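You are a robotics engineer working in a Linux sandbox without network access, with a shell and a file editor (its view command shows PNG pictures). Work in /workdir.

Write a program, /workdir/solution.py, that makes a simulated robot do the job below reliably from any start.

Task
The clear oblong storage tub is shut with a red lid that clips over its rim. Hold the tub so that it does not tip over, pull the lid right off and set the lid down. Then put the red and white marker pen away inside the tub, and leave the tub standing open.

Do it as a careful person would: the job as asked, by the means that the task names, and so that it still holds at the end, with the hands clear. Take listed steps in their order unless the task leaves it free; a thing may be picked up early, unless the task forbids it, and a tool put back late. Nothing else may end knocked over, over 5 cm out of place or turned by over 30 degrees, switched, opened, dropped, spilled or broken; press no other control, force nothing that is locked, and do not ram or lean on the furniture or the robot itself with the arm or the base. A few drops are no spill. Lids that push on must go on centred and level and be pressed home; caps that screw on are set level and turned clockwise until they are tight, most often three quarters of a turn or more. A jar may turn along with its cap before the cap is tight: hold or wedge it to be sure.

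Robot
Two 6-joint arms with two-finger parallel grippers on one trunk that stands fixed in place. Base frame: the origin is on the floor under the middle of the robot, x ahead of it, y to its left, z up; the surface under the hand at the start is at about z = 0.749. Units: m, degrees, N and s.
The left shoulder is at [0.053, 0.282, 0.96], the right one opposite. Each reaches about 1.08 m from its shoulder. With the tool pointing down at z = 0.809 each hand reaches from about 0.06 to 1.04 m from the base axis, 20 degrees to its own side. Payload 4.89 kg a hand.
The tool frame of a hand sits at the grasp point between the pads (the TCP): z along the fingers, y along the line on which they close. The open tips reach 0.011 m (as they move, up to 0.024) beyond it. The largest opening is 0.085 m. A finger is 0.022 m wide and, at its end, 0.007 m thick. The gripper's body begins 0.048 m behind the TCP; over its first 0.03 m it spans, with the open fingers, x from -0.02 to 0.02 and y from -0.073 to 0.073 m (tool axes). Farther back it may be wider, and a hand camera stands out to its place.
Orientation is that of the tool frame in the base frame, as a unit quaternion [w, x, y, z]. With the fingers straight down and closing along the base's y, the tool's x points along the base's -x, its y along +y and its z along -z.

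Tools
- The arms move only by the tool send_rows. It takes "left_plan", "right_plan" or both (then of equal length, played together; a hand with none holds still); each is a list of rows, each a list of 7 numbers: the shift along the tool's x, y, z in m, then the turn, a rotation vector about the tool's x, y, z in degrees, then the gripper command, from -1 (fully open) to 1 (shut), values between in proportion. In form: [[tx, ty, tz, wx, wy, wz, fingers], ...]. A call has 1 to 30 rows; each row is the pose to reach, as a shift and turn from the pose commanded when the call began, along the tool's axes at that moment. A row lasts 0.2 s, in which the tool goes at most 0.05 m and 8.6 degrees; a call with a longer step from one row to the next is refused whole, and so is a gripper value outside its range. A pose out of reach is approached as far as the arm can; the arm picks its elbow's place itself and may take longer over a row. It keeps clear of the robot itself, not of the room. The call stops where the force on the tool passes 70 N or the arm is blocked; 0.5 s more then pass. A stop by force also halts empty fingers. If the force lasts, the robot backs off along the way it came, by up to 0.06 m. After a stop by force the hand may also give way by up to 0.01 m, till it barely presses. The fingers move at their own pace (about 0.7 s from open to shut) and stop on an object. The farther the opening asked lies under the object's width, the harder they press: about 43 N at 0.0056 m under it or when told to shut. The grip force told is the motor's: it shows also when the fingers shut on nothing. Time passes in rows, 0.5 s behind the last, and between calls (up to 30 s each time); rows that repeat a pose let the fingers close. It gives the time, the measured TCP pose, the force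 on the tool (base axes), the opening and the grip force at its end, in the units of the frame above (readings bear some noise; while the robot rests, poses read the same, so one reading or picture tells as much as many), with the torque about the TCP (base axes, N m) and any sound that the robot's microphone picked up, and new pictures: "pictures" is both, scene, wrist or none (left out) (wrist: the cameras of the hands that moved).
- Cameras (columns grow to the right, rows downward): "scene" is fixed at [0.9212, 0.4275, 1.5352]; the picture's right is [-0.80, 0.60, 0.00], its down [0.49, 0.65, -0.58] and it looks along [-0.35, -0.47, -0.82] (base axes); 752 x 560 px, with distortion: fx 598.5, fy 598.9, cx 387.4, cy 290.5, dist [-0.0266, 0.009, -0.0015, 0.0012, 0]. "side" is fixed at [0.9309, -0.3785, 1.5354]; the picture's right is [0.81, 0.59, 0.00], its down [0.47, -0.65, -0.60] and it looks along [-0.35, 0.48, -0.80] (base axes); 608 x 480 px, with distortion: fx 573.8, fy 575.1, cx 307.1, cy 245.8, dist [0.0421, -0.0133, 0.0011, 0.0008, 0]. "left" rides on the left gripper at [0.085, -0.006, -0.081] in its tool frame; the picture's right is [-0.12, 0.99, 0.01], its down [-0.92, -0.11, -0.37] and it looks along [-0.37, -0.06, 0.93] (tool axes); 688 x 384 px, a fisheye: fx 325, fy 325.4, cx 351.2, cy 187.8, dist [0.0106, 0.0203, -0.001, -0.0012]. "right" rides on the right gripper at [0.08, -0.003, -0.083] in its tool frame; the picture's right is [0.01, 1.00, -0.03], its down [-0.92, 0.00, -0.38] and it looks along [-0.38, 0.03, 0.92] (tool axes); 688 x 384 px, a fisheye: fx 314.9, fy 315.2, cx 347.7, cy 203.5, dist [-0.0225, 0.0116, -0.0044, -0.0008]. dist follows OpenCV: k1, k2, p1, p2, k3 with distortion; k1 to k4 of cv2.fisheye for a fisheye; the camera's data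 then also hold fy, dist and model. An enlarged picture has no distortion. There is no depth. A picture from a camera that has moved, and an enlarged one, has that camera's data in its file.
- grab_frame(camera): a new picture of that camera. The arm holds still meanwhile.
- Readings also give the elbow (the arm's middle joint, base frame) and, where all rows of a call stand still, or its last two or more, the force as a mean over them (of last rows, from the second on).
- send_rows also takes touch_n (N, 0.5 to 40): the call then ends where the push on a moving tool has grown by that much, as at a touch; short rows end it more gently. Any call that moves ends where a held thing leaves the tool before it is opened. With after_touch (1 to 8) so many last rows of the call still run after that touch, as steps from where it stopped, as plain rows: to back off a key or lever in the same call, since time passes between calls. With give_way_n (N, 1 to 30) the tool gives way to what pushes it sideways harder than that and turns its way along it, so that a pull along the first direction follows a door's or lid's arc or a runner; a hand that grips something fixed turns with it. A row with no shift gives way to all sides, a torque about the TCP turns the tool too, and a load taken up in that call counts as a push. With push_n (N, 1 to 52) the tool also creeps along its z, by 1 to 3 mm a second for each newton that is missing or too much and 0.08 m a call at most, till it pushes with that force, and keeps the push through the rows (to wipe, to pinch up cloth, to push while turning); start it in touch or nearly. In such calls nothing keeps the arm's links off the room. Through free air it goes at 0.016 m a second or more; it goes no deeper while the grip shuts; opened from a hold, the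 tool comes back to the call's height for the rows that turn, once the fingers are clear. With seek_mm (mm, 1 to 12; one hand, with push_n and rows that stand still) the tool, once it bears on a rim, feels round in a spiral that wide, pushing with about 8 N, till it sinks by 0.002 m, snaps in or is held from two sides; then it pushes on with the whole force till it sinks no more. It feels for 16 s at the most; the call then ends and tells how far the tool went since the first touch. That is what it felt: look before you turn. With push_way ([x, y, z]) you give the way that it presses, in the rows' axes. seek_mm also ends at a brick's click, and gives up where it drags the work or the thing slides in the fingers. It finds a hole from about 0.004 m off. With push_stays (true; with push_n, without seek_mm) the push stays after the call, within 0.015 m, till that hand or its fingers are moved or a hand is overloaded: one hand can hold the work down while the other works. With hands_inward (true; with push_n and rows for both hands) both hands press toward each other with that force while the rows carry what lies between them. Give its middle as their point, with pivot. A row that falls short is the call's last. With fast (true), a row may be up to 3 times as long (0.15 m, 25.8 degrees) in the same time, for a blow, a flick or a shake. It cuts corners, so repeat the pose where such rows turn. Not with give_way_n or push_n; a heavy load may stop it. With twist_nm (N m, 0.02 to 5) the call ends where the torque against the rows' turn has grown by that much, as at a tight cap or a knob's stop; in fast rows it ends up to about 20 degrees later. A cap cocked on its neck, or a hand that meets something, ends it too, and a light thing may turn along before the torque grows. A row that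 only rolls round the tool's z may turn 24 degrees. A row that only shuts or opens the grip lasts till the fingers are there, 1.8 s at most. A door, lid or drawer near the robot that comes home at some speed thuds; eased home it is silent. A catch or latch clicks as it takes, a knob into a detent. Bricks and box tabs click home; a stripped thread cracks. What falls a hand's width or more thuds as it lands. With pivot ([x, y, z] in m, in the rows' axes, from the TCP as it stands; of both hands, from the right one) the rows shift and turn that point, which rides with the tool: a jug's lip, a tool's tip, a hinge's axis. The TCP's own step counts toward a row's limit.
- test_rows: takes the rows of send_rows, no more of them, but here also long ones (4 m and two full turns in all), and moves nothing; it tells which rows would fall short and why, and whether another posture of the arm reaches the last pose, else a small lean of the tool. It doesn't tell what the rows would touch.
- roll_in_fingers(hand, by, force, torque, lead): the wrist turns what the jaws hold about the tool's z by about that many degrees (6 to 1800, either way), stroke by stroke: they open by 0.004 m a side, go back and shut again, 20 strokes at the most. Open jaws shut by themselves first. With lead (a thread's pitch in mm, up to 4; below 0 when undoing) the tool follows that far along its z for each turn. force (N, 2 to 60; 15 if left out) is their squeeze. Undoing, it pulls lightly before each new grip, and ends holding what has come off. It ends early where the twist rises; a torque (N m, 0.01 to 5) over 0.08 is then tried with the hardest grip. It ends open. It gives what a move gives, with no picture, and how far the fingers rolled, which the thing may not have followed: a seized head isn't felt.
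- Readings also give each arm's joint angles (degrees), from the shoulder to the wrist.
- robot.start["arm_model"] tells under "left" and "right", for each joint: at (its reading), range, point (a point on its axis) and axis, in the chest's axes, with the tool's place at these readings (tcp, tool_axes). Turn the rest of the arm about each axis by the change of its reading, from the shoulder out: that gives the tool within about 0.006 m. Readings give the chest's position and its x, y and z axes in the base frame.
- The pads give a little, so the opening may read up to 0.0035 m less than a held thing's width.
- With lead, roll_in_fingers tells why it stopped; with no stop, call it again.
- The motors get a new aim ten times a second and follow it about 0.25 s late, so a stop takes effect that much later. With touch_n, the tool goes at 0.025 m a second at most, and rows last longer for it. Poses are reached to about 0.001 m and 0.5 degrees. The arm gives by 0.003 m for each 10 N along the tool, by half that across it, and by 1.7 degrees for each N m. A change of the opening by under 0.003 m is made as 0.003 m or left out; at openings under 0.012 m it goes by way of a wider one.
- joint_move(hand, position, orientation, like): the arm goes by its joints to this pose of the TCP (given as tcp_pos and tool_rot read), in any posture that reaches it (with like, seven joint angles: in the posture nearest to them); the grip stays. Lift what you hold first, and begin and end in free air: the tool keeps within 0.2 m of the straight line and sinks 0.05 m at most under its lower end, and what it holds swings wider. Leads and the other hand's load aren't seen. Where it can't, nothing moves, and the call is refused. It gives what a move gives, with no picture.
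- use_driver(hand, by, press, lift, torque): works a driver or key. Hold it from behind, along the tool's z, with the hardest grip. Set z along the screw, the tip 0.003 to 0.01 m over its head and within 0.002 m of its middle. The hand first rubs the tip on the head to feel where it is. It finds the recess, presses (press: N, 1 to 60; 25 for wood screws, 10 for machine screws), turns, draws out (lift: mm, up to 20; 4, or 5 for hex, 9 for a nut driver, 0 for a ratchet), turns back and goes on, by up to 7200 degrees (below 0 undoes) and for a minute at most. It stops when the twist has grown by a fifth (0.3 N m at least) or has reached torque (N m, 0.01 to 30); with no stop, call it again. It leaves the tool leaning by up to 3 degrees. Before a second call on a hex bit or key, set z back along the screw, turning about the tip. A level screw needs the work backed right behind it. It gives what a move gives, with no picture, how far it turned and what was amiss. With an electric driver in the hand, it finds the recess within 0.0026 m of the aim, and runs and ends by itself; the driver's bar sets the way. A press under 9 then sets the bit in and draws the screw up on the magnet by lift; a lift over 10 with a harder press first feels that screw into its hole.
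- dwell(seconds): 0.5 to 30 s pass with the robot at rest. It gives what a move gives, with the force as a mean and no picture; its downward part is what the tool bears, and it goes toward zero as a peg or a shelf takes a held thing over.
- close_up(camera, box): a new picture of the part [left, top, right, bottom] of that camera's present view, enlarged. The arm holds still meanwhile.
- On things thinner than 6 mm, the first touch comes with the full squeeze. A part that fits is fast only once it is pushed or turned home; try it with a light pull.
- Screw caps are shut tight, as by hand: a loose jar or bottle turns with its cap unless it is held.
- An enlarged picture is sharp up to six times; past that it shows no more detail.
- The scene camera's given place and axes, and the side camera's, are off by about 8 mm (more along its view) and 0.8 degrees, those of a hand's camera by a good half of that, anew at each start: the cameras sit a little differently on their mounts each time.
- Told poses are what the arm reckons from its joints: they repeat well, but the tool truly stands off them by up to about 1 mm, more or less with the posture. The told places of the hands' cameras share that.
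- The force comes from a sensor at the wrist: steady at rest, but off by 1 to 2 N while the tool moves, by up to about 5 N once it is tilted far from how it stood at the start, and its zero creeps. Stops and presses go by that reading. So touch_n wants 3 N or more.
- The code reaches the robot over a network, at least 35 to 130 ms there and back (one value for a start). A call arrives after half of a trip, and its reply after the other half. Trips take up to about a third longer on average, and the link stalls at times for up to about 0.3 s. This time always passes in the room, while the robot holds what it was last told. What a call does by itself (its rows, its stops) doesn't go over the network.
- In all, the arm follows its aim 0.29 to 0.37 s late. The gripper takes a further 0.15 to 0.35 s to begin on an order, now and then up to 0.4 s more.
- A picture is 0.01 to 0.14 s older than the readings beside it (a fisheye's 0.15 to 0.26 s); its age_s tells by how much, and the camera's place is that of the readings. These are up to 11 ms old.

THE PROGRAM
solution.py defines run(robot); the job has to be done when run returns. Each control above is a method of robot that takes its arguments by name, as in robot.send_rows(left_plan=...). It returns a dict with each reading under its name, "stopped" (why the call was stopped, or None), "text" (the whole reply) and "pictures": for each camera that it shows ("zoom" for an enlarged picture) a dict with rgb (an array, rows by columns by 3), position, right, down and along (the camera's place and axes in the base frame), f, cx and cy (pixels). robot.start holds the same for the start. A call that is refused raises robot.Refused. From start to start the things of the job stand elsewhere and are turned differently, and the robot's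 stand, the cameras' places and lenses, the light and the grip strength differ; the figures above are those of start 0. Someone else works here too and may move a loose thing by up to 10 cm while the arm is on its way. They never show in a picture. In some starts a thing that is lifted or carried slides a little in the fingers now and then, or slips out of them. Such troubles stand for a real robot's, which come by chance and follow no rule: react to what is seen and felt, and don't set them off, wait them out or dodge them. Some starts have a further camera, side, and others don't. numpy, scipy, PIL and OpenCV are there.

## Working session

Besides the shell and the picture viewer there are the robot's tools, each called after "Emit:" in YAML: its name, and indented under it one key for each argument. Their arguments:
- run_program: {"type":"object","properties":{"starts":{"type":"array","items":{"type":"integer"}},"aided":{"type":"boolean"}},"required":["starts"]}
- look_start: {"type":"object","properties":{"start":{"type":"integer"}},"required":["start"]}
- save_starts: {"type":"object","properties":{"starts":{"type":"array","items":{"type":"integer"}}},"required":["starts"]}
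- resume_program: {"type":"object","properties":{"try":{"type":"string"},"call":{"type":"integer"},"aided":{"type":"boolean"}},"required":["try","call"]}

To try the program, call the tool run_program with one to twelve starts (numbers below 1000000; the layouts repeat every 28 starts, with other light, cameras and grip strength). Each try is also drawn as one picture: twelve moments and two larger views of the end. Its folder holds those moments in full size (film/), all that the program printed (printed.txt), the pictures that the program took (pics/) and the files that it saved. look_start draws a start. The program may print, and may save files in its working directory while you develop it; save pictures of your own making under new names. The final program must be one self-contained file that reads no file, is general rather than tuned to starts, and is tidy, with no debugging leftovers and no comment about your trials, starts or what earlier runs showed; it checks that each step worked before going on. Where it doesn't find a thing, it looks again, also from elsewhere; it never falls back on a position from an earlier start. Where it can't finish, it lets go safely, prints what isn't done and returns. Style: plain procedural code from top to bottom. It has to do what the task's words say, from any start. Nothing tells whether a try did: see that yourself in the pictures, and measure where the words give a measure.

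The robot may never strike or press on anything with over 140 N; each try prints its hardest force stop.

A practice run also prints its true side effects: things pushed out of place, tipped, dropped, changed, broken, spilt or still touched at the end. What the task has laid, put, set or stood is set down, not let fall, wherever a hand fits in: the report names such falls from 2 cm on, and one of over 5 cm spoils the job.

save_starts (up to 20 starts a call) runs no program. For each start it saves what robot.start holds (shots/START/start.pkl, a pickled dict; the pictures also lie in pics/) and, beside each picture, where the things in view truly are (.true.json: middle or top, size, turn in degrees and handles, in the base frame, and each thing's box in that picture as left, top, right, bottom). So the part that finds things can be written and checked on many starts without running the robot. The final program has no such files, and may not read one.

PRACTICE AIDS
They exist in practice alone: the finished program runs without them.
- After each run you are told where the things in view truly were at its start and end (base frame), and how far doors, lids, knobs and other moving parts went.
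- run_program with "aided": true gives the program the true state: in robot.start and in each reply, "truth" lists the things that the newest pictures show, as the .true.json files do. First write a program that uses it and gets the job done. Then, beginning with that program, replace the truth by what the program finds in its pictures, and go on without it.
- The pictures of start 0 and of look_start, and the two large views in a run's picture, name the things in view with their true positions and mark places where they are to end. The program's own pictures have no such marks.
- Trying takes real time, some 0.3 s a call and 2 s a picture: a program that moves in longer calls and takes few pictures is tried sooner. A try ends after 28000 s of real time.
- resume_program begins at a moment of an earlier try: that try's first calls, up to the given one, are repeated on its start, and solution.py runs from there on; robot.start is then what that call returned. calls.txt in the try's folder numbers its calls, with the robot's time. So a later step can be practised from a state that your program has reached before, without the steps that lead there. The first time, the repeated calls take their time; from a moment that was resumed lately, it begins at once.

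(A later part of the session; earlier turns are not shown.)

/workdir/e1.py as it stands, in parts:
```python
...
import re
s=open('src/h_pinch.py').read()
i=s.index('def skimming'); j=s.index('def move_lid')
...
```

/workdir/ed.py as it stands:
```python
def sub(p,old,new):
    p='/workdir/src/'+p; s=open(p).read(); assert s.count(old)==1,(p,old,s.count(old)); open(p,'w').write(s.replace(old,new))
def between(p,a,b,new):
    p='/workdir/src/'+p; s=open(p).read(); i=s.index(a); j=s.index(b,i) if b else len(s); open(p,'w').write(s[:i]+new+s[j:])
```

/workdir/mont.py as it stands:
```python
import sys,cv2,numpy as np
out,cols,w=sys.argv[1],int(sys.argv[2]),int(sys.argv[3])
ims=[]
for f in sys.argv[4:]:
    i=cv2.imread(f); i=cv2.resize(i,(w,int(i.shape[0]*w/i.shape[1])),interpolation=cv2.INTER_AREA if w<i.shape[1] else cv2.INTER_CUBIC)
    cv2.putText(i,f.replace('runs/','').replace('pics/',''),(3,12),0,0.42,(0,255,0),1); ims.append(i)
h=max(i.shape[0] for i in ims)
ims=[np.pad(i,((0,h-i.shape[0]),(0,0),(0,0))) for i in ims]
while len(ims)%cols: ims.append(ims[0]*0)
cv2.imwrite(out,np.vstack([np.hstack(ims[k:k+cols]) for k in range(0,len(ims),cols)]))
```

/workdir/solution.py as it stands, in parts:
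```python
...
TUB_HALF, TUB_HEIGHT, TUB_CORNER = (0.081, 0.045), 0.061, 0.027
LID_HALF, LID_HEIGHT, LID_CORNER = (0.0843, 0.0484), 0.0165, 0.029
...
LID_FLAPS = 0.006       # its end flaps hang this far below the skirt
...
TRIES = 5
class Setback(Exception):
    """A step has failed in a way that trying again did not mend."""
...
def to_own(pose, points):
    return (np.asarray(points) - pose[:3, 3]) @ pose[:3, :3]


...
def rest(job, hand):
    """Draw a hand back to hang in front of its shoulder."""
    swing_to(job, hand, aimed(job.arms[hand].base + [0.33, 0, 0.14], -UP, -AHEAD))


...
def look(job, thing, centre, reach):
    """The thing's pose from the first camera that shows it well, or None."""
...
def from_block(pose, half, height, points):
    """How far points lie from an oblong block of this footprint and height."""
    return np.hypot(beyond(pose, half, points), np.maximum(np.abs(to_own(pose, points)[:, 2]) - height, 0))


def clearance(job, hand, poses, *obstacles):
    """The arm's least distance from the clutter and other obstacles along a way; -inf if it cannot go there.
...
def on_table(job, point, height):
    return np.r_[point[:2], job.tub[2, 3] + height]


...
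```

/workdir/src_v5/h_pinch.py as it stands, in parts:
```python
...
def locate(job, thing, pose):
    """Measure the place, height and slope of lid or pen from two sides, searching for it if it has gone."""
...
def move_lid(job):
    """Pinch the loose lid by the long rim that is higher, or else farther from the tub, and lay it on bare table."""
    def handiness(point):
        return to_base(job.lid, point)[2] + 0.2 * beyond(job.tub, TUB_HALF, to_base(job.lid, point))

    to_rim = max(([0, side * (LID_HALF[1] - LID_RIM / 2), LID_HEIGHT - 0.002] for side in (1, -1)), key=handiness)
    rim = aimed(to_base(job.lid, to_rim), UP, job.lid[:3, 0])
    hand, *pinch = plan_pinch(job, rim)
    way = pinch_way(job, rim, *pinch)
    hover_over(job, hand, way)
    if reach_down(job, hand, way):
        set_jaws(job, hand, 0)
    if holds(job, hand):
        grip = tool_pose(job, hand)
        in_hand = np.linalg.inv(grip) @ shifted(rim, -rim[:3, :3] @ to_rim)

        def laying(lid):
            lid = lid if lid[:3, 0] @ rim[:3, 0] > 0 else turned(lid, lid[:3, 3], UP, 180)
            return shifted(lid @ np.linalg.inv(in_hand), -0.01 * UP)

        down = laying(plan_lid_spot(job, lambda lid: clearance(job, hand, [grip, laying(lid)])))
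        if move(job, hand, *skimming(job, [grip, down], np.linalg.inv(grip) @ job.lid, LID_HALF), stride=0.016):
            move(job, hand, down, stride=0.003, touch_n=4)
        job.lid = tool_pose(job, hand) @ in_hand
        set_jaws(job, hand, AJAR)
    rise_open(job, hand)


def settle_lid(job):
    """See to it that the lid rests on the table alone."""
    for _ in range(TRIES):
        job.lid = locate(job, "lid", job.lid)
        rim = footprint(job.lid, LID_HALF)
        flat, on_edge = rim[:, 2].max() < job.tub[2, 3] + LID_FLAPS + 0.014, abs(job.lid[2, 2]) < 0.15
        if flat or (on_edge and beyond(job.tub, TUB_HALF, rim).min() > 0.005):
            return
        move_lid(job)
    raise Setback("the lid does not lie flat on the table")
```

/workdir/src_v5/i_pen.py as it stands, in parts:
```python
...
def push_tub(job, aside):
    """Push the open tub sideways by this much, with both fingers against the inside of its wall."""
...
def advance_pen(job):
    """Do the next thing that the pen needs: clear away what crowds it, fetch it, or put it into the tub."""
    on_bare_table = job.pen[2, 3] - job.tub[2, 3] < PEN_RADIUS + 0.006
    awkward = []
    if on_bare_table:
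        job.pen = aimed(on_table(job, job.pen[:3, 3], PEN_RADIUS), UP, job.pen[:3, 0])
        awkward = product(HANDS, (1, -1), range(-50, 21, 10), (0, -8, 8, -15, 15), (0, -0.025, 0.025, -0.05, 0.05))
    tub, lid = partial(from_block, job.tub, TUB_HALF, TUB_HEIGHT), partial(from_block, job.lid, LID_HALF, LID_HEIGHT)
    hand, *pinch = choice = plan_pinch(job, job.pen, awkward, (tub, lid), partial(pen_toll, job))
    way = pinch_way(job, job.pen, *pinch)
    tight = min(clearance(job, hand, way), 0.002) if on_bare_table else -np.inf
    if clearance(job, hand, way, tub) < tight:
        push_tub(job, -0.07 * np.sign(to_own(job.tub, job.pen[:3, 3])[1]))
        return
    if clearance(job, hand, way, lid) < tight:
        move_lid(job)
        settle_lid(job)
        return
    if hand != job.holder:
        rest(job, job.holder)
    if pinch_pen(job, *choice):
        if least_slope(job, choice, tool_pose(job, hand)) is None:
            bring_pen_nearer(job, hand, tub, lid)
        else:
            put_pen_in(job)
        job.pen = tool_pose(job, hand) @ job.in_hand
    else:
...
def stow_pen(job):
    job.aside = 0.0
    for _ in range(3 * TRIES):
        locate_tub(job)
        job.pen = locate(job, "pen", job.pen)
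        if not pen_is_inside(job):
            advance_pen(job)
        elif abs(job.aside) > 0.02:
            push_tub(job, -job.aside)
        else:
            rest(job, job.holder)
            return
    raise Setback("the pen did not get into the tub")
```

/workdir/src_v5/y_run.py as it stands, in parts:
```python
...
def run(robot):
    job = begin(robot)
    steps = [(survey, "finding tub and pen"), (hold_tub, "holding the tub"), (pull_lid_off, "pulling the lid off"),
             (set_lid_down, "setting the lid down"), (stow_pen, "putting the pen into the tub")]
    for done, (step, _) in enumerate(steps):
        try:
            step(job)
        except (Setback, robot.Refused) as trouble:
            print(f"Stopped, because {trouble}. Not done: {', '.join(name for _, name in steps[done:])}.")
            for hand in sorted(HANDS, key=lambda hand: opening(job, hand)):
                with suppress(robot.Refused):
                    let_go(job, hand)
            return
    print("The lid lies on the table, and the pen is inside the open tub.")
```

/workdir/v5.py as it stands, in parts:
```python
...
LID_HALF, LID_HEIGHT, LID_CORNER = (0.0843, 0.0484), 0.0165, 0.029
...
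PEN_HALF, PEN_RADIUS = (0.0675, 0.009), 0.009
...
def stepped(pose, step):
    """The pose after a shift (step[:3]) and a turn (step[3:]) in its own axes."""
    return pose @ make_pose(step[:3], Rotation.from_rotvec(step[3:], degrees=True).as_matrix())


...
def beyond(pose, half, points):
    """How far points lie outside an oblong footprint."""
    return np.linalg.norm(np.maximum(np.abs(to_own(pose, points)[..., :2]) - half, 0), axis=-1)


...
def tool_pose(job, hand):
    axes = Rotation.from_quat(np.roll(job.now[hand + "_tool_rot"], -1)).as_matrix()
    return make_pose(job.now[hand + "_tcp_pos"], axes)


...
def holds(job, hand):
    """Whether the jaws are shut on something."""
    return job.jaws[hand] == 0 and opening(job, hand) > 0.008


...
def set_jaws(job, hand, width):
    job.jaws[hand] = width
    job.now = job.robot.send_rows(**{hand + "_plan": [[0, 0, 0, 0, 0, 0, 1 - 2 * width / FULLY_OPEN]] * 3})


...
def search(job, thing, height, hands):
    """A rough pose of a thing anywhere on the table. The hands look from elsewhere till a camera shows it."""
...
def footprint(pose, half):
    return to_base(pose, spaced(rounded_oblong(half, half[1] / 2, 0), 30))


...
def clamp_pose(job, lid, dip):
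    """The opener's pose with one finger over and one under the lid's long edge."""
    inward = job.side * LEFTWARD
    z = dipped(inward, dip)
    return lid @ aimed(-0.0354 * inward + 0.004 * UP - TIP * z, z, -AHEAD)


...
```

```bash
cd /workdir && ls runs/060_start150 runs/060_start150/pics runs/060_start150/film; cat runs/060_start150/calls.txt | cut -c1-150 | tail -70; cat src/d_find.py
```

```text
runs/060_start150:
calls.txt
film
film.png
pics
printed.txt
solution.py

runs/060_start150/film:
00_0s.png
01_7s.png
02_25s.png
03_44s.png
04_63s.png
05_77s.png
06_104s.png
07_126s.png
08_151s.png
09_181s.png
10_223s.png
11_259s.png

runs/060_start150/pics:
000_left.json
000_left.png
000_right.json
000_right.png
000_scene.json
000_scene.png
000_side.json
000_side.png
001_scene.json
001_scene.png
002_scene.json
002_scene.png
008_left.json
008_left.png
011_left.json
011_left.png
015_left.json
015_left.png
021_left.json
021_left.png
023_left.json
023_left.png
026_left.json
026_left.png
031_right.json
031_right.png
045_scene.json
045_scene.png
056_right.json
056_right.png
067_left.json
067_left.png
071_left.json
071_left.png
075_left.json
075_left.png
078_left.json
078_left.png
082_left.json
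082_left.png
087_left.json
087_left.png
090_left.json
090_left.png
095_left.json
095_left.png
107_left.json
107_left.png
110_left.json
110_left.png
113_left.json
113_left.png
118_left.json
118_left.png
124_left.json
124_left.png
127_left.json
127_left.png
130_left.json
130_left.png
135_left.json
135_left.png
137_left.json
137_left.png
142_left.json
142_left.png
151_left.json
151_left.png
155_left.json
155_left.png
158_left.json
158_left.png
61 116.5 s grab_frame
62 119.3 s joint_move
63 120.4 s dwell
64 120.5 s grab_frame
65 125.6 s joint_move
66 126.7 s dwell
67 129.0 s send_rows
68 129.1 s grab_frame
69 132.6 s send_rows
70 132.7 s grab_frame
71 134.7 s send_rows
72 141.4 s send_rows
73 144.1 s send_rows
74 144.2 s grab_frame
75 150.9 s send_rows
76 153.2 s send_rows
77 158.3 s send_rows
78 160.6 s send_rows
79 163.7 s send_rows
80 165.8 s send_rows
81 168.7 s joint_move
82 169.8 s dwell
83 169.9 s grab_frame
84 172.3 s joint_move
85 173.4 s dwell
86 173.5 s grab_frame
87 176.3 s joint_move
88 177.4 s dwell
89 177.5 s grab_frame
90 181.3 s joint_move
91 182.3 s dwell
92 184.8 s send_rows
93 184.9 s grab_frame
94 187.6 s send_rows
95 189.5 s send_rows
96 193.0 s joint_move
97 194.1 s dwell
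98 194.2 s grab_frame
99 197.5 s joint_move
100 198.6 s dwell
101 198.7 s grab_frame
102 201.7 s joint_move
103 202.7 s dwell
104 202.8 s grab_frame
105 207.2 s joint_move
106 208.2 s dwell
107 210.9 s send_rows
108 211.0 s grab_frame
109 214.5 s send_rows
110 214.6 s grab_frame
111 216.6 s send_rows
112 223.3 s send_rows
113 227.2 s send_rows
114 227.3 s grab_frame
115 231.4 s send_rows
116 235.9 s send_rows
117 238.2 s send_rows
118 240.3 s send_rows
119 242.4 s send_rows
120 245.1 s joint_move
121 246.1 s dwell
122 246.2 s grab_frame
123 249.1 s joint_move
124 250.2 s dwell
125 250.3 s grab_frame
126 253.1 s joint_move
127 254.2 s dwell
128 254.2 s grab_frame
129 257.9 s joint_move
130 259.0 s dwell
# ---------------------------------------------------------------- finding things

# Points whose hull is each thing's shape, and level rings just outside, just inside and well inside it.
BODIES = {
    "lid": np.vstack([rounded_oblong(LID_HALF, LID_CORNER, z, inset)
                      for z, inset in [(0, 0), (0.0148, 0), (LID_HEIGHT, 0.003)]]),
    "tub": np.vstack([rounded_oblong(TUB_HALF, TUB_CORNER, z, inset)
                      for z, inset in [(0, 0.016), (0.0585, 0), (TUB_HEIGHT, 0.002)]]),
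    "pen": np.vstack([np.roll(radius * heading(np.arange(0, 360, 15)), 1, 1) + [x, 0, 0]
                      for x, radius in [(-PEN_HALF[0], 0.0083), (0.062, PEN_RADIUS), (PEN_HALF[0], 0.005)]])}
RINGS = {thing: np.array([spaced(rounded_oblong(half, corner, z, inset), 40) for inset in insets])
         for thing, half, corner, z, insets in [("lid", LID_HALF, LID_CORNER, 0.01, (-0.016, 0.006, 0.024)),
                                                ("tub", TUB_HALF, TUB_CORNER, TUB_HEIGHT, (-0.008, 0.003, 0.003)),
                                                ("pen", PEN_HALF, 0.008, 0, (-0.009, 0.005, 0.007))]}
# The pixels within which each thing's edges are sought, round by round.
SPANS = {"lid": (24, 12, 5, 3), "tub": (5, 5, 3), "pen": (12, 5, 3)}


def is_red(thing, points):
    """Which points of a thing are red; the others are pale."""
    if thing == "pen":
        return (points[:, 0] < PEN_BARREL[0]) | (points[:, 0] > PEN_BARREL[1])
    return np.full(len(points), thing == "lid")


def table_grid(centre, reach):
    """A level square grid of points round a centre."""
    marks = np.arange(-reach, reach, CELL)
    return centre + np.stack([*np.meshgrid(marks, marks, indexing="ij"), np.zeros((len(marks),) * 2)], -1)


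def spot(view, thing, centre, reach):
    """The few level poses near a centre, and at its height, where the view looks most like the thing.

    Each comes after a likeness: about 1 where red parts are redder and pale parts paler than what lies round them.
    """
    rings, margin = RINGS[thing], int(0.12 / CELL)
    grid = table_grid(centre + rings[0, 0] * UP, reach + margin * CELL)
    pixels, size = project(view, grid), len(grid) - 2 * margin
    red, pale, grey = (read_pixels(image, pixels) / 0.1 for image in (view.red, view.pale, view.grey - 0.6))
    shade = np.maximum(red, 0.3)
    poses = [aimed(np.zeros(3), UP, heading(angle)) for angle in range(0, 360 if thing == "pen" else 180, 6)]
    likeness = []
    for pose in poses:
        votes = {}
        for red_here, probes in zip(is_red(thing, rings[1]), to_base(pose, rings).swapaxes(0, 1)):
            out, rim, mid = (np.s_[i:i + size, j:j + size] for i, j, _ in np.rint(probes / CELL).astype(int) + margin)
            if red_here:
                contrast = np.minimum(red[rim], red[mid]) - shade[out]
            else:
                contrast = np.minimum(pale[rim] - pale[out], grey[mid])
            votes.setdefault(red_here, []).append(np.minimum(np.fmax(contrast, -0.5), 1))
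        likeness.append(np.min([sum(part) / len(part) for part in votes.values()], axis=0))
    best, best_turn = np.max(likeness, axis=0), np.argmax(likeness, axis=0)
    places, found = grid[margin:-margin, margin:-margin] - rings[0, 0] * UP, []
    for _ in range(4):
        peak = np.unravel_index(best.argmax(), best.shape)
        found.append((best[peak], shifted(poses[best_turn[peak]], places[peak])))
        best[np.linalg.norm(places - places[peak], axis=-1) < 0.05] = -1
    return [(score, pose) for score, pose in found if score > 0.2]


def outline(view, thing, pose, span):
    """Points of a thing's silhouette, their outward normals, and where the picture has that edge."""
    body = BODIES[thing]
    gaze = aimed(view.pose[:3, 3], unit(pose[:3, 3] - view.pose[:3, 3]), view.pose[:3, 0])
    rays = to_own(gaze, to_base(pose, body))
    points = spaced(body[cv2.convexHull(np.float32(rays[:, :2] / rays[:, 2:]), returnPoints=False)[:, 0]], 120)
    pixels = project(view, to_base(pose, points))
    along = unit(np.roll(pixels, -1, 0) - np.roll(pixels, 1, 0))
    normals = np.column_stack([along[:, 1], -along[:, 0]])
    offsets = np.arange(-span - 2, span + 2.1, 0.5)
    scan = pixels[:, None] + offsets[:, None] * normals[:, None]
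    tone = np.where(is_red(thing, points)[:, None], read_pixels(view.red, scan), read_pixels(view.pale, scan))
    colour = read_pixels(view.colour, scan)
    fall = np.nan_to_num(tone[:, :-8] - tone[:, 8:])
    slope = np.nan_to_num(np.linalg.norm(colour[:, 3:-5] - colour[:, 5:-3], axis=-1))
    offsets = offsets[4:-4]
    weight = slope ** 2 * (np.abs(offsets - offsets[fall.argmax(1), None]) <= 2) + 1e-9
    edges = pixels + normals * (weight @ offsets / weight.sum(1))[:, None]
    on_flap = (thing == "lid") & (np.abs(points[:, 0]) > LID_HALF[0] - 0.01) & (np.abs(points[:, 1]) < 0.028)
    keep = (fall.max(1) > 0.04) & ~on_flap
    in_picture = np.count_nonzero(np.isfinite(tone).all(1) & ~on_flap)
    return points[keep], normals[keep], edges[keep], max(in_picture, len(points) // 2)


def softened(misses, scale):
    """Misses made smaller from about this scale on, so that false edges weigh little."""
    return scale * np.sign(misses) * np.sqrt(np.log1p((misses / scale) ** 2))


def fit(views, thing, pose, free=(0, 1, 5), mount=None):
    """Fit a thing's silhouette to views, changing the listed parts of its pose.

    With a mount error given, the views are of one hand camera. That error is then fitted too, and so is
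    the little by which the arm strays from its told pose in each view.
    Returns the pose, the mount error and the share of the outline that fits in the worst view.
    """
    free = list(free)
    errors = np.zeros(0) if mount is None else np.r_[mount / MOUNT_SPREAD, np.zeros(3 * len(views))]

    def unpack(values):
        step = np.zeros(6)
        step[free], common, strays = np.split(values, [len(free), len(free) + 6])
        cameras = [shifted(stepped(view.told, common * MOUNT_SPREAD), 0.003 * np.tanh(stray / 3))
                   for view, stray in zip(views, strays.reshape(-1, 3))]
        return stepped(pose, step * np.repeat([0.004, 1], 3)), cameras or [view.pose for view in views]

    def misses(values):
        trial, cameras = unpack(values)
        return [np.nan_to_num(((project(view, to_base(trial, points), camera) - edges) * normals).sum(1), nan=9.0)
                for view, camera, (points, normals, edges, _) in zip(views, cameras, outlines)]

    def faults(values):
        return np.r_[0.3 * softened(np.concatenate(misses(values)), span / 4), 0.003 * values, values[len(free):]]

    for span in SPANS[thing]:
        outlines = [outline(view, thing, pose, span) for view in views]
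        best = least_squares(faults, np.r_[np.zeros(len(free)), errors], max_nfev=25, ftol=1e-4).x
        share = min(np.count_nonzero(np.abs(miss) < 1.5) / seen[3] for miss, seen in zip(misses(best), outlines))
        (pose, placed), errors = unpack(best), best[len(free):]
        for view, camera in zip(views, placed):
            view.pose = camera
    return pose, None if mount is None else errors[:6] * MOUNT_SPREAD, share


def sight(view, thing, centre, reach):
    """The thing's pose near a centre, or None, after a rating up to 1 of how well the view bears it out.

    The thing may be a little nearer or farther than the camera's told place makes it.
    """
    best, eye = (0.57, None), view.pose[:3, 3]
    for (score, guess), free in product(spot(view, thing, centre, reach), [(0, 1, 5), (0, 1, 2, 5)]):
        pose, _, share = fit([view], thing, guess, free)
        ray, slack = pose[:3, 3] - eye, centre[2] - pose[2, 3]
        rating = share * score ** 0.4 - 4 * abs(slack)
        best = max(best, (rating, shifted(pose, slack * ray / ray[2])), key=itemgetter(0))
    return best


def look(job, thing, centre, reach):
    """The thing's pose from the first camera that shows it well, or None."""
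    best = 0.0, None
    for camera in job.all_cameras:
        best = max(best, sight(take_view(job, camera), thing, centre, reach), key=itemgetter(0))
        if best[0] > 0.72:
            break
    return best[1]


def search(job, thing, height, hands):
    """A rough pose of a thing anywhere on the table. The hands look from elsewhere till a camera shows it."""
    centre = np.array([0.65, 0.0, height])
    pose = look(job, thing, centre, 0.8)
    for inward, hand in product((25, 0, 50), hands):
        if pose is not None:
            break
        arm = job.arms[hand]
        outward = heading(inward * np.sign(arm.offset))
        swing_to(job, hand, aimed(arm.base + 0.6 * outward + 0.15 * UP, dipped(outward, 80), -outward))
        pose = look(job, thing, centre, 0.8)
        rest(job, hand)
    if pose is None:
        raise Setback(f"the {thing} was not found")
    return pose
```

```bash
cd /workdir && python mont.py /tmp/m.png 3 600 runs/060_start150/pics/{067,071,082,087,090,095,107,110,113,124,127,158}_left.png
```

```text
(no output)
```

View /tmp/m.png

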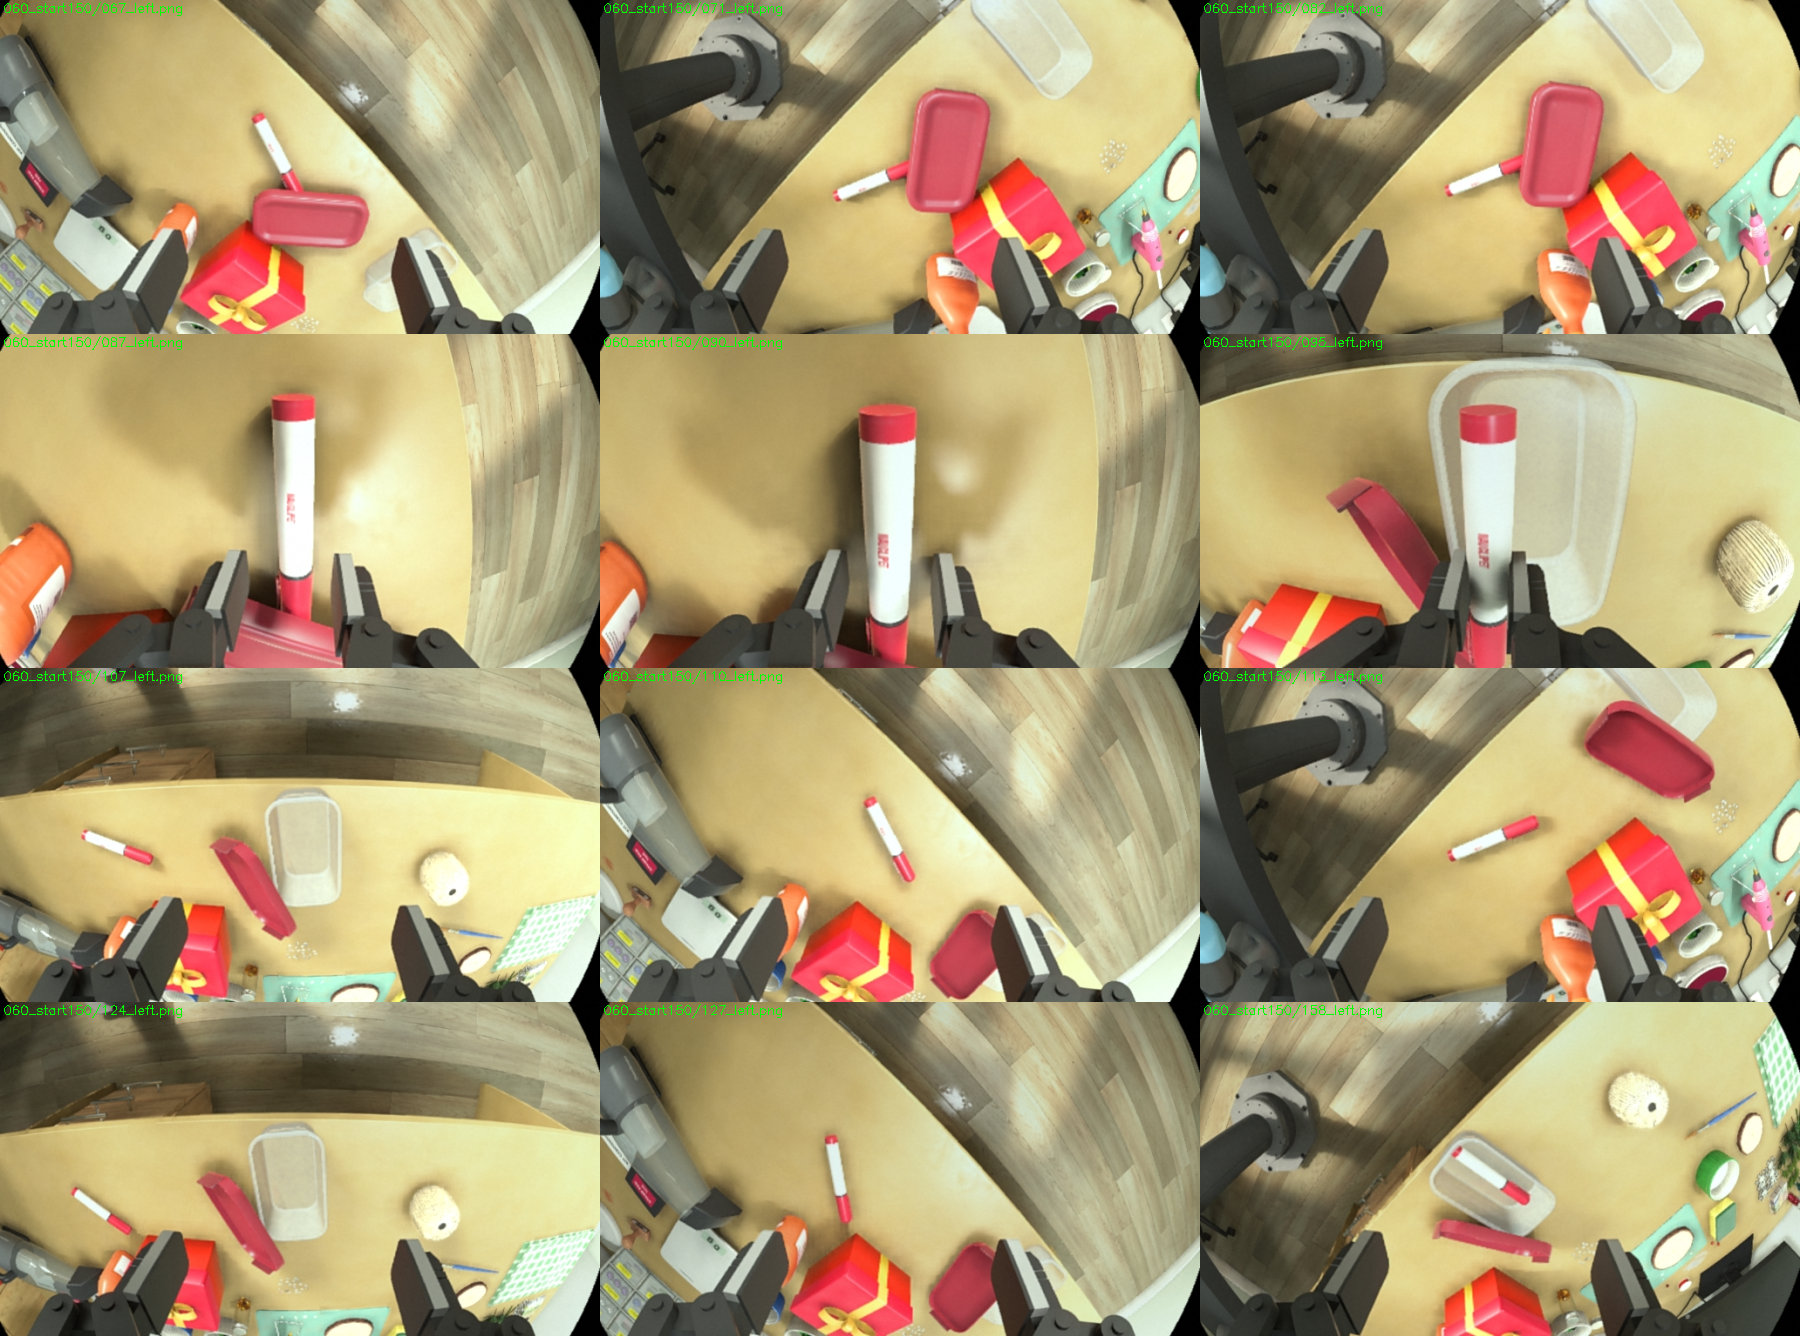

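```bash
cd /workdir && cat ed.py sh.sh ev.sh; cat src/c_cam.py src/f_tub.py; python - <<'E'
import glob,json,re,os
import numpy as np
hold={}
for f in sorted(glob.glob('runs/*/trace.txt')):
    s=int(re.search(r'start(\d+)',f).group(1))
    for l in open(f):
        m=re.match(r'\d+ pull_lid_off/clamp_lid/move (\w)',l)
        if m: hold[s%28]=m.group(1); break
for s in range(28):
    fs=glob.glob(f'shots/{s}/pics/*scene*.true.json')
    if not fs: continue
    t=json.load(open(fs[0])); t=t if isinstance(t,list) else t.get('things',t)
    d={x['name']:x for x in t}
    try:
        tub,pen=d['trimmings tub']['centre'],d['marker pen']['centre']
        dy=pen[1]-tub[1]; op=hold.get(s)
        print(s,op,round(dy,2),round(pen[0]-tub[0],2),'OVER' if (dy>0)==(op=='l') else '')
    except KeyError as e: print(s,e)
E
```

```text
def sub(p,old,new):
    p='/workdir/src/'+p; s=open(p).read(); assert s.count(old)==1,(p,old,s.count(old)); open(p,'w').write(s.replace(old,new))
def between(p,a,b,new):
    p='/workdir/src/'+p; s=open(p).read(); i=s.index(a); j=s.index(b,i) if b else len(s); open(p,'w').write(s[:i]+new+s[j:])
# usage: sh.sh run start [from-pattern]
grep -v "sight\|take_view\|view_from_above\|   fit " /workdir/runs/$1_start$2/trace.txt | grep -A300 "${3:-DROPS}" | sed 's/stow_pen\///; s/set_lid_down\///; s/ F \[[^]]*\]//; s/ t [0-9.]* / /; s/STOP stopped in row \([0-9]*\) ([a-z]* hand): the force on the tool changed.*/TOUCH \1/' | cut -c1-165
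r=$1; shift
for n in "$@"; do echo == $n; grep "DEV DROP\|left the tool\|LOCATED\|move_lid/set_jaws\|push_tub/move\|pinch_pen/set_jaws\|let_pen_go.*STOP\|CHOICE set\|CHOICE fetch" runs/${r}_start$n/trace.txt | sed 's/stow_pen\///; s/advance_pen\///; s/set_lid_down\///; s/ F \[[^]]*\]//; s/ t [0-9.]* / /; s/STOP stopped in row \([0-9]*\) ([a-z]* hand): the force on the tool changed.*/TOUCH \1/; s/LOCATED \(...\) .*| true/\1/' | cut -c1-115 | head -30; done
# ---------------------------------------------------------------- pictures

def make_view(picture, mount=np.zeros(6)):
    """A picture with its camera's pose, corrected by the error of the camera's mount."""
    colour = cv2.GaussianBlur(np.float32(picture["rgb"]), (0, 0), 0.7)
    r, g, b = np.moveaxis(colour, -1, 0)
    axes = np.column_stack([picture["right"], picture["down"], picture["along"]])
    told = make_pose(picture["position"], axes)
    return SimpleNamespace(lens=picture, told=told, pose=stepped(told, mount), colour=colour,
                           red=(r - g - np.abs(g - b)) / (r + g + b + 30), pale=np.log(colour.min(-1) + 20),
                           grey=(colour.min(-1) + 20) / (colour.max(-1) + 20))


def take_view(job, camera):
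    picture = job.robot.grab_frame(camera=camera)["pictures"][camera]
    return make_view(picture, job.mounts.get(camera, np.zeros(6)))


def project(view, points, pose=None):
    """Pixels of points of the base frame; NaN for points outside the lens's field."""
    x, y, z = np.moveaxis(to_own(view.pose if pose is None else pose, points), -1, 0)
    lens = view.lens
    k = lens.get("dist", np.zeros(5))
    radius = np.hypot(x, y) + 1e-12
    angle = np.arctan2(radius, z)
    if lens.get("model") == "fisheye":
        gain = angle * np.polyval([k[3], k[2], k[1], k[0], 1], angle ** 2) / radius
        u, v = x * gain, y * gain
    else:
        x, y = x / np.maximum(z, 1e-3), y / np.maximum(z, 1e-3)
        square = x * x + y * y
        gain = np.polyval([k[4], k[1], k[0], 1], square)
        u = x * gain + 2 * k[2] * x * y + k[3] * (square + 2 * x * x)
        v = y * gain + 2 * k[3] * x * y + k[2] * (square + 2 * y * y)
    pixels = np.stack([lens["cx"] + lens["f"] * u, lens["cy"] + lens.get("fy", lens["f"]) * v], -1)
    return np.where(angle[..., None] < 1.0, pixels, np.nan)


def read_pixels(image, pixels):
    """The image's values at pixels; NaN outside it."""
    if image.ndim == 3:
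        return np.stack([read_pixels(plane, pixels) for plane in np.moveaxis(image, -1, 0)], -1)
    columns, rows = np.moveaxis(np.nan_to_num(pixels, nan=-9.0), -1, 0)
    return ndimage.map_coordinates(image, [rows, columns], order=1, cval=np.nan)


def look_down(job, hand, target, distance, facing):
    """A view of the target from a hand's camera, from as steeply above as the arm can get."""
    arm = job.arms[hand]
    outward = level(target - arm.base)
    in_tool = to_base(job.cameras[hand], [0, 0, distance])
    other = tool_pose(job, HANDS[hand == HANDS[0]])
    for lean in range(0, 50, 5):
        axes = turned(aimed(target, -UP, -facing), target, np.cross(outward, UP), lean)
        pose = shifted(axes, -axes[:3, :3] @ in_tool)
        if posture(arm, pose) and posture(arm, shifted(pose, 0.02 * outward)) and gap(pose, other)[0] > 0.25:
            with suppress(job.robot.Refused):
                swing_to(job, hand, pose)
                return take_view(job, hand)
    raise Setback(f"the {hand} hand cannot get near enough to look")


# ---------------------------------------------------------------- holding the tub

# The holder's run-ins, as length and added steepness of the hand. Short, steep ones keep the wrist off the shoulder.
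RUN_INS = [(0.095, 0), (0.055, 0), (0.055, 12), (0.055, 24)]


def tub_grip(tub, steeper=0):
    """The holder's pose with its jaws round the tub's near end, under the lid."""
    return tub @ aimed([-0.05, 0, 0.021], dipped(AHEAD, 24 + steeper), UP)


def holder_way(job):
    """The holder's way to the tub: in free air, looking, in front of it, and gripping."""
    length, steeper = job.run_in
    stands = np.array([[-length, 0, 0.16], [-length, 0, 0.06], [-min(length, 0.075), 0, 0]]) @ job.tub[:3, :3].T
    return [*(shifted(tub_grip(job.tub, steeper), by) for by in stands), tub_grip(job.tub)]


def plan_run_in(job):
    """Choose the first posture and run-in that the holder can follow. Tells whether there is one."""
    for flip, run_in in product((-1, 1), RUN_INS):
        job.flip, job.run_in = flip, run_in
        if followed(job, job.holder, holder_way(job), flip):
            return True
    return False


def nudge_tub(job):
    """Push the shut tub by its near end a little farther from the robot."""
    hand, along = job.holder, job.tub[:3, 0]
    touch = job.tub @ aimed([-0.095, 0, 0.045], dipped(AHEAD, 70), -AHEAD)
    before = shifted(touch, -0.02 * along)
    swing_to(job, hand, shifted(before, 0.12 * UP))
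    job.jaws[hand] = 0.018
    move(job, hand, before, shifted(touch, 0.035 * along), stride=0.004, touch_n=6)
    travel(job, hand, shifted(before, 0.12 * UP), stride=0.01)
    set_jaws(job, hand, FULLY_OPEN)


def survey(job):
    """Find lid and pen roughly, and give the tub to the arm that one of its ends points at."""
    job.lid = search(job, "lid", ROUGH_TABLE_Z + LID_SEAT, HANDS)
    job.pen = search(job, "pen", ROUGH_TABLE_Z + PEN_RADIUS, HANDS)
    job.holder, job.opener = sorted(HANDS, key=lambda hand: abs(to_own(job.lid, job.arms[hand].base)[1]))
    job.side = 1 if job.holder == "left" else -1
    rest(job, job.opener)


def facing_away(job, pose):
    """Of an oblong's two like poses, the one whose x points away from the holder's shoulder."""
    outward = pose[:3, 3] - job.arms[job.holder].base
    return pose if pose[:3, 0] @ outward > 0 else turned(pose, pose[:3, 3], UP, 180)


def measure_shut_tub(job, views):
    """Fit the lid, and the mount of the holder's camera, to the views. Tells whether they all agree."""
    lid, mount, share = fit(views, "lid", job.lid, (0, 1, 2, 5), job.mounts[job.holder])
    if share > job.least_share:
        job.lid, job.mounts[job.holder] = facing_away(job, lid), mount
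        job.tub = shifted(job.lid, -LID_SEAT * UP)
    return share > job.least_share


def view_shut_tub(job, spread):
    """Look down on the lid from three sides. Tells whether it was seen to lie still."""
    job.top_views = []
    for turn in (spread, 0, -spread):
        facing = heading(bearing(facing_away(job, job.lid)[:3, 0]) + job.side * turn)
        job.top_views.append(look_down(job, job.holder, job.lid[:3, 3], 0.3, facing))
        _, lid = sight(job.top_views[-1], "lid", job.lid[:3, 3], 0.14)
        if lid is not None:
            job.lid = lid
    return measure_shut_tub(job, job.top_views)


def close_in_on_tub(job):
    """Slip the jaws round the tub, measuring it at each stage, and grip it. Tells whether it is held."""
    hand, views = job.holder, list(job.top_views)
    swing_to(job, hand, holder_way(job)[0], job.flip)
    for stage, stride in (1, 0.02), (2, 0.01), (3, 0.005):
        if not move(job, hand, holder_way(job)[stage], stride=stride, touch_n=6):
            return False
        views.append(take_view(job, hand))
        if not measure_shut_tub(job, views):
            return False
    set_jaws(job, hand, 0)
    return abs(opening(job, hand) - TUB_WAIST) < 0.004


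def leave_tub(job):
    """Open the holder and take it back the way it came."""
    set_jaws(job, job.holder, FULLY_OPEN)
    free, _, front, _ = holder_way(job)
    if tool_pose(job, job.holder)[2, 3] < front[2, 3] + 0.02:
        travel(job, job.holder, front, stride=0.008)
    travel(job, job.holder, free)


def hold_tub(job):
    """Each new attempt looks from other sides, and allows more for glare and red things behind the lid."""
    for attempt in range(TRIES):
        job.least_share = 0.65 - 0.06 * attempt
        if not view_shut_tub(job, 80 - 12 * attempt):
            job.lid = search(job, "lid", job.lid[2, 3], [job.holder])
        elif not plan_run_in(job):
            nudge_tub(job)
        elif not close_in_on_tub(job):
            leave_tub(job)
        else:
            job.home = job.tub
            return
    raise Setback("the tub could not be gripped")


def slide_tub(job, tub):
    """Slide the held tub over the table."""
    if not np.allclose(job.tub, tub):
        travel(job, job.holder, tub_grip(tub), stride=0.008, swing=2.5)
    job.tub = tub


def release_tub(job):
    slide_tub(job, job.home)
    leave_tub(job)


0 None -0.33 -0.12 OVER
1 None -0.24 -0.22 OVER
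2 r -0.19 -0.09 OVER
3 r -0.37 -0.29 OVER
4 None -0.18 -0.12 OVER
5 None -0.2 -0.21 OVER
6 None -0.21 -0.27 OVER
7 None -0.18 -0.09 OVER
8 None -0.15 -0.12 OVER
9 r -0.28 0.01 OVER
10 None -0.19 -0.2 OVER
11 None -0.22 -0.24 OVER
12 None -0.3 -0.26 OVER
13 None -0.34 -0.15 OVER
```

```bash
cd /workdir && for s in $(seq 140 167); do d=$(ls -d runs/*_start$s | head -1); echo -n "$((s%28)):$(ls $d/pics | grep -v '^000' | grep -m1 'left\|right' | sed 's/.*_//; s/\..*//') "; done; echo
python - <<'E'
from ed import *
sub('h_pinch.py','''    """Pinch the loose lid by the long rim that is higher, or else farther from the tub, and lay it on bare table."""
''','''    """Pinch the loose lid by the long rim that is higher, or else farther from the tub, and lay it on bare table.

    The rim of an overturned lid is too thin to be felt, so only a look can tell whether this has worked.
    """
''')
sub('h_pinch.py','''        set_jaws(job, hand, 0)
    if holds(job, hand):
        grip = tool_pose(job, hand)
''','''        set_jaws(job, hand, 0)
        grip = tool_pose(job, hand)
''')
sub('h_pinch.py','''def settle_lid(job):''','''def lid_covers_pen(job):
    on_top = job.pen[2, 3] - job.tub[2, 3] > PEN_RADIUS + 0.006
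    return not on_top and beyond(job.lid, LID_HALF, footprint(job.pen, PEN_HALF)).min() == 0


def settle_lid(job):''')
E
cat > hook_over.py <<'E'


_drop0=_drop
def _drop(robot,who,kw):
    key=[k for k in kw if k.endswith('_plan')]
    if _DROPS and key and who.endswith('lay_lid/move') and 'touch_n' not in kw and isinstance(_DROPS[0][1],float):
        job=_JOB[0]; here=tool_pose(job,job.opener); ih=np.linalg.inv(clamp_pose(job,np.eye(4),38))
        over=[i for i,r in enumerate(kw[key[0]]) if beyond(stepped(here,np.array(r[:6]))@ih,LID_HALF,footprint(job.pen,PEN_HALF)).min()<0.005]
        _tr('OVER',over)
        if not over: return
        _DROPS[0][1]=over[int(_DROPS[0][1]*len(over))]+1
    return _drop0(robot,who,kw)
def _PLAN(g): return [['lay_lid/move', float(g.random())]]
E
```

```text
0:left 1:left 2:left 3:left 4:left 5:left 6:left 7:left 8:left 9:left 10:left 11:left 12:left 13:left 14:left 15:left 16:left 17:left 18:left 19:left 20:left 21:left 22:left 23:left 24:left 25:left 26:left 27:left 
```

```bash
cd /workdir && python - <<'E'
from ed import *
between('h_pinch.py','def lid_covers_pen(job):',None,'''def pen_on_table(job):
    return job.pen[2, 3] - job.tub[2, 3] < PEN_RADIUS + 0.006


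def lid_covers_pen(job):
    return pen_on_table(job) and from_block(job.lid, LID_HALF, LID_HEIGHT, footprint(job.pen, PEN_HALF)).min() < 0.003


def settle_lid(job):
    """See to it that the lid rests on the table alone."""
    for _ in range(TRIES):
        job.lid = locate(job, "lid", job.lid)
        rim = footprint(job.lid, LID_HALF)
        flat = rim[:, 2].max() < job.tub[2, 3] + LID_FLAPS + 0.014 and not lid_covers_pen(job)
        stands_free = abs(job.lid[2, 2]) < 0.15 and beyond(job.tub, TUB_HALF, rim).min() > 0.005
        if flat or stands_free:
            return
        move_lid(job)
    raise Setback("the lid does not lie flat on the table")


''')
sub('i_pen.py','''    on_bare_table = job.pen[2, 3] - job.tub[2, 3] < PEN_RADIUS + 0.006
    awkward = []
    if on_bare_table:
''','''    awkward = []
    if pen_on_table(job):
''')
sub('i_pen.py','''0.002) if on_bare_table else -np.inf
    if clearance(job, hand, way, tub) < tight:
        push_tub(job, -0.07 * np.sign(to_own(job.tub, job.pen[:3, 3])[1]))
        return
    if clearance(job, hand, way, lid) < tight:
        move_lid(job)
        settle_lid(job)
        return
''','''0.002) if pen_on_table(job) else -np.inf
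    if lid_covers_pen(job) or clearance(job, hand, way, lid) < tight:
        move_lid(job)
        settle_lid(job)
        return
    if clearance(job, hand, way, tub) < tight:
        push_tub(job, -0.07 * np.sign(to_own(job.tub, job.pen[:3, 3])[1]))
        return
''')
sub('i_pen.py','''    raise Setback("the pen did not get into the tub")
''','''    raise Setback("the pen did not get into the tub")


def check_lid(job):
    """Make sure that the lid still lies as it was laid."""
    if look(job, "lid", on_table(job, job.lid[:3, 3], LID_FLAPS), 0.03) is None:
        settle_lid(job)
        rest(job, job.holder)
''')
sub('y_run.py','''(stow_pen, "putting the pen into the tub")]''','''(stow_pen, "putting the pen into the tub"),
             (check_lid, "making sure that the lid still lies on the table")]''')
E
python build.py; cat src/*.py hook_over.py > solution.py
```

```text
unused ['run']
long [] lines 1333
```

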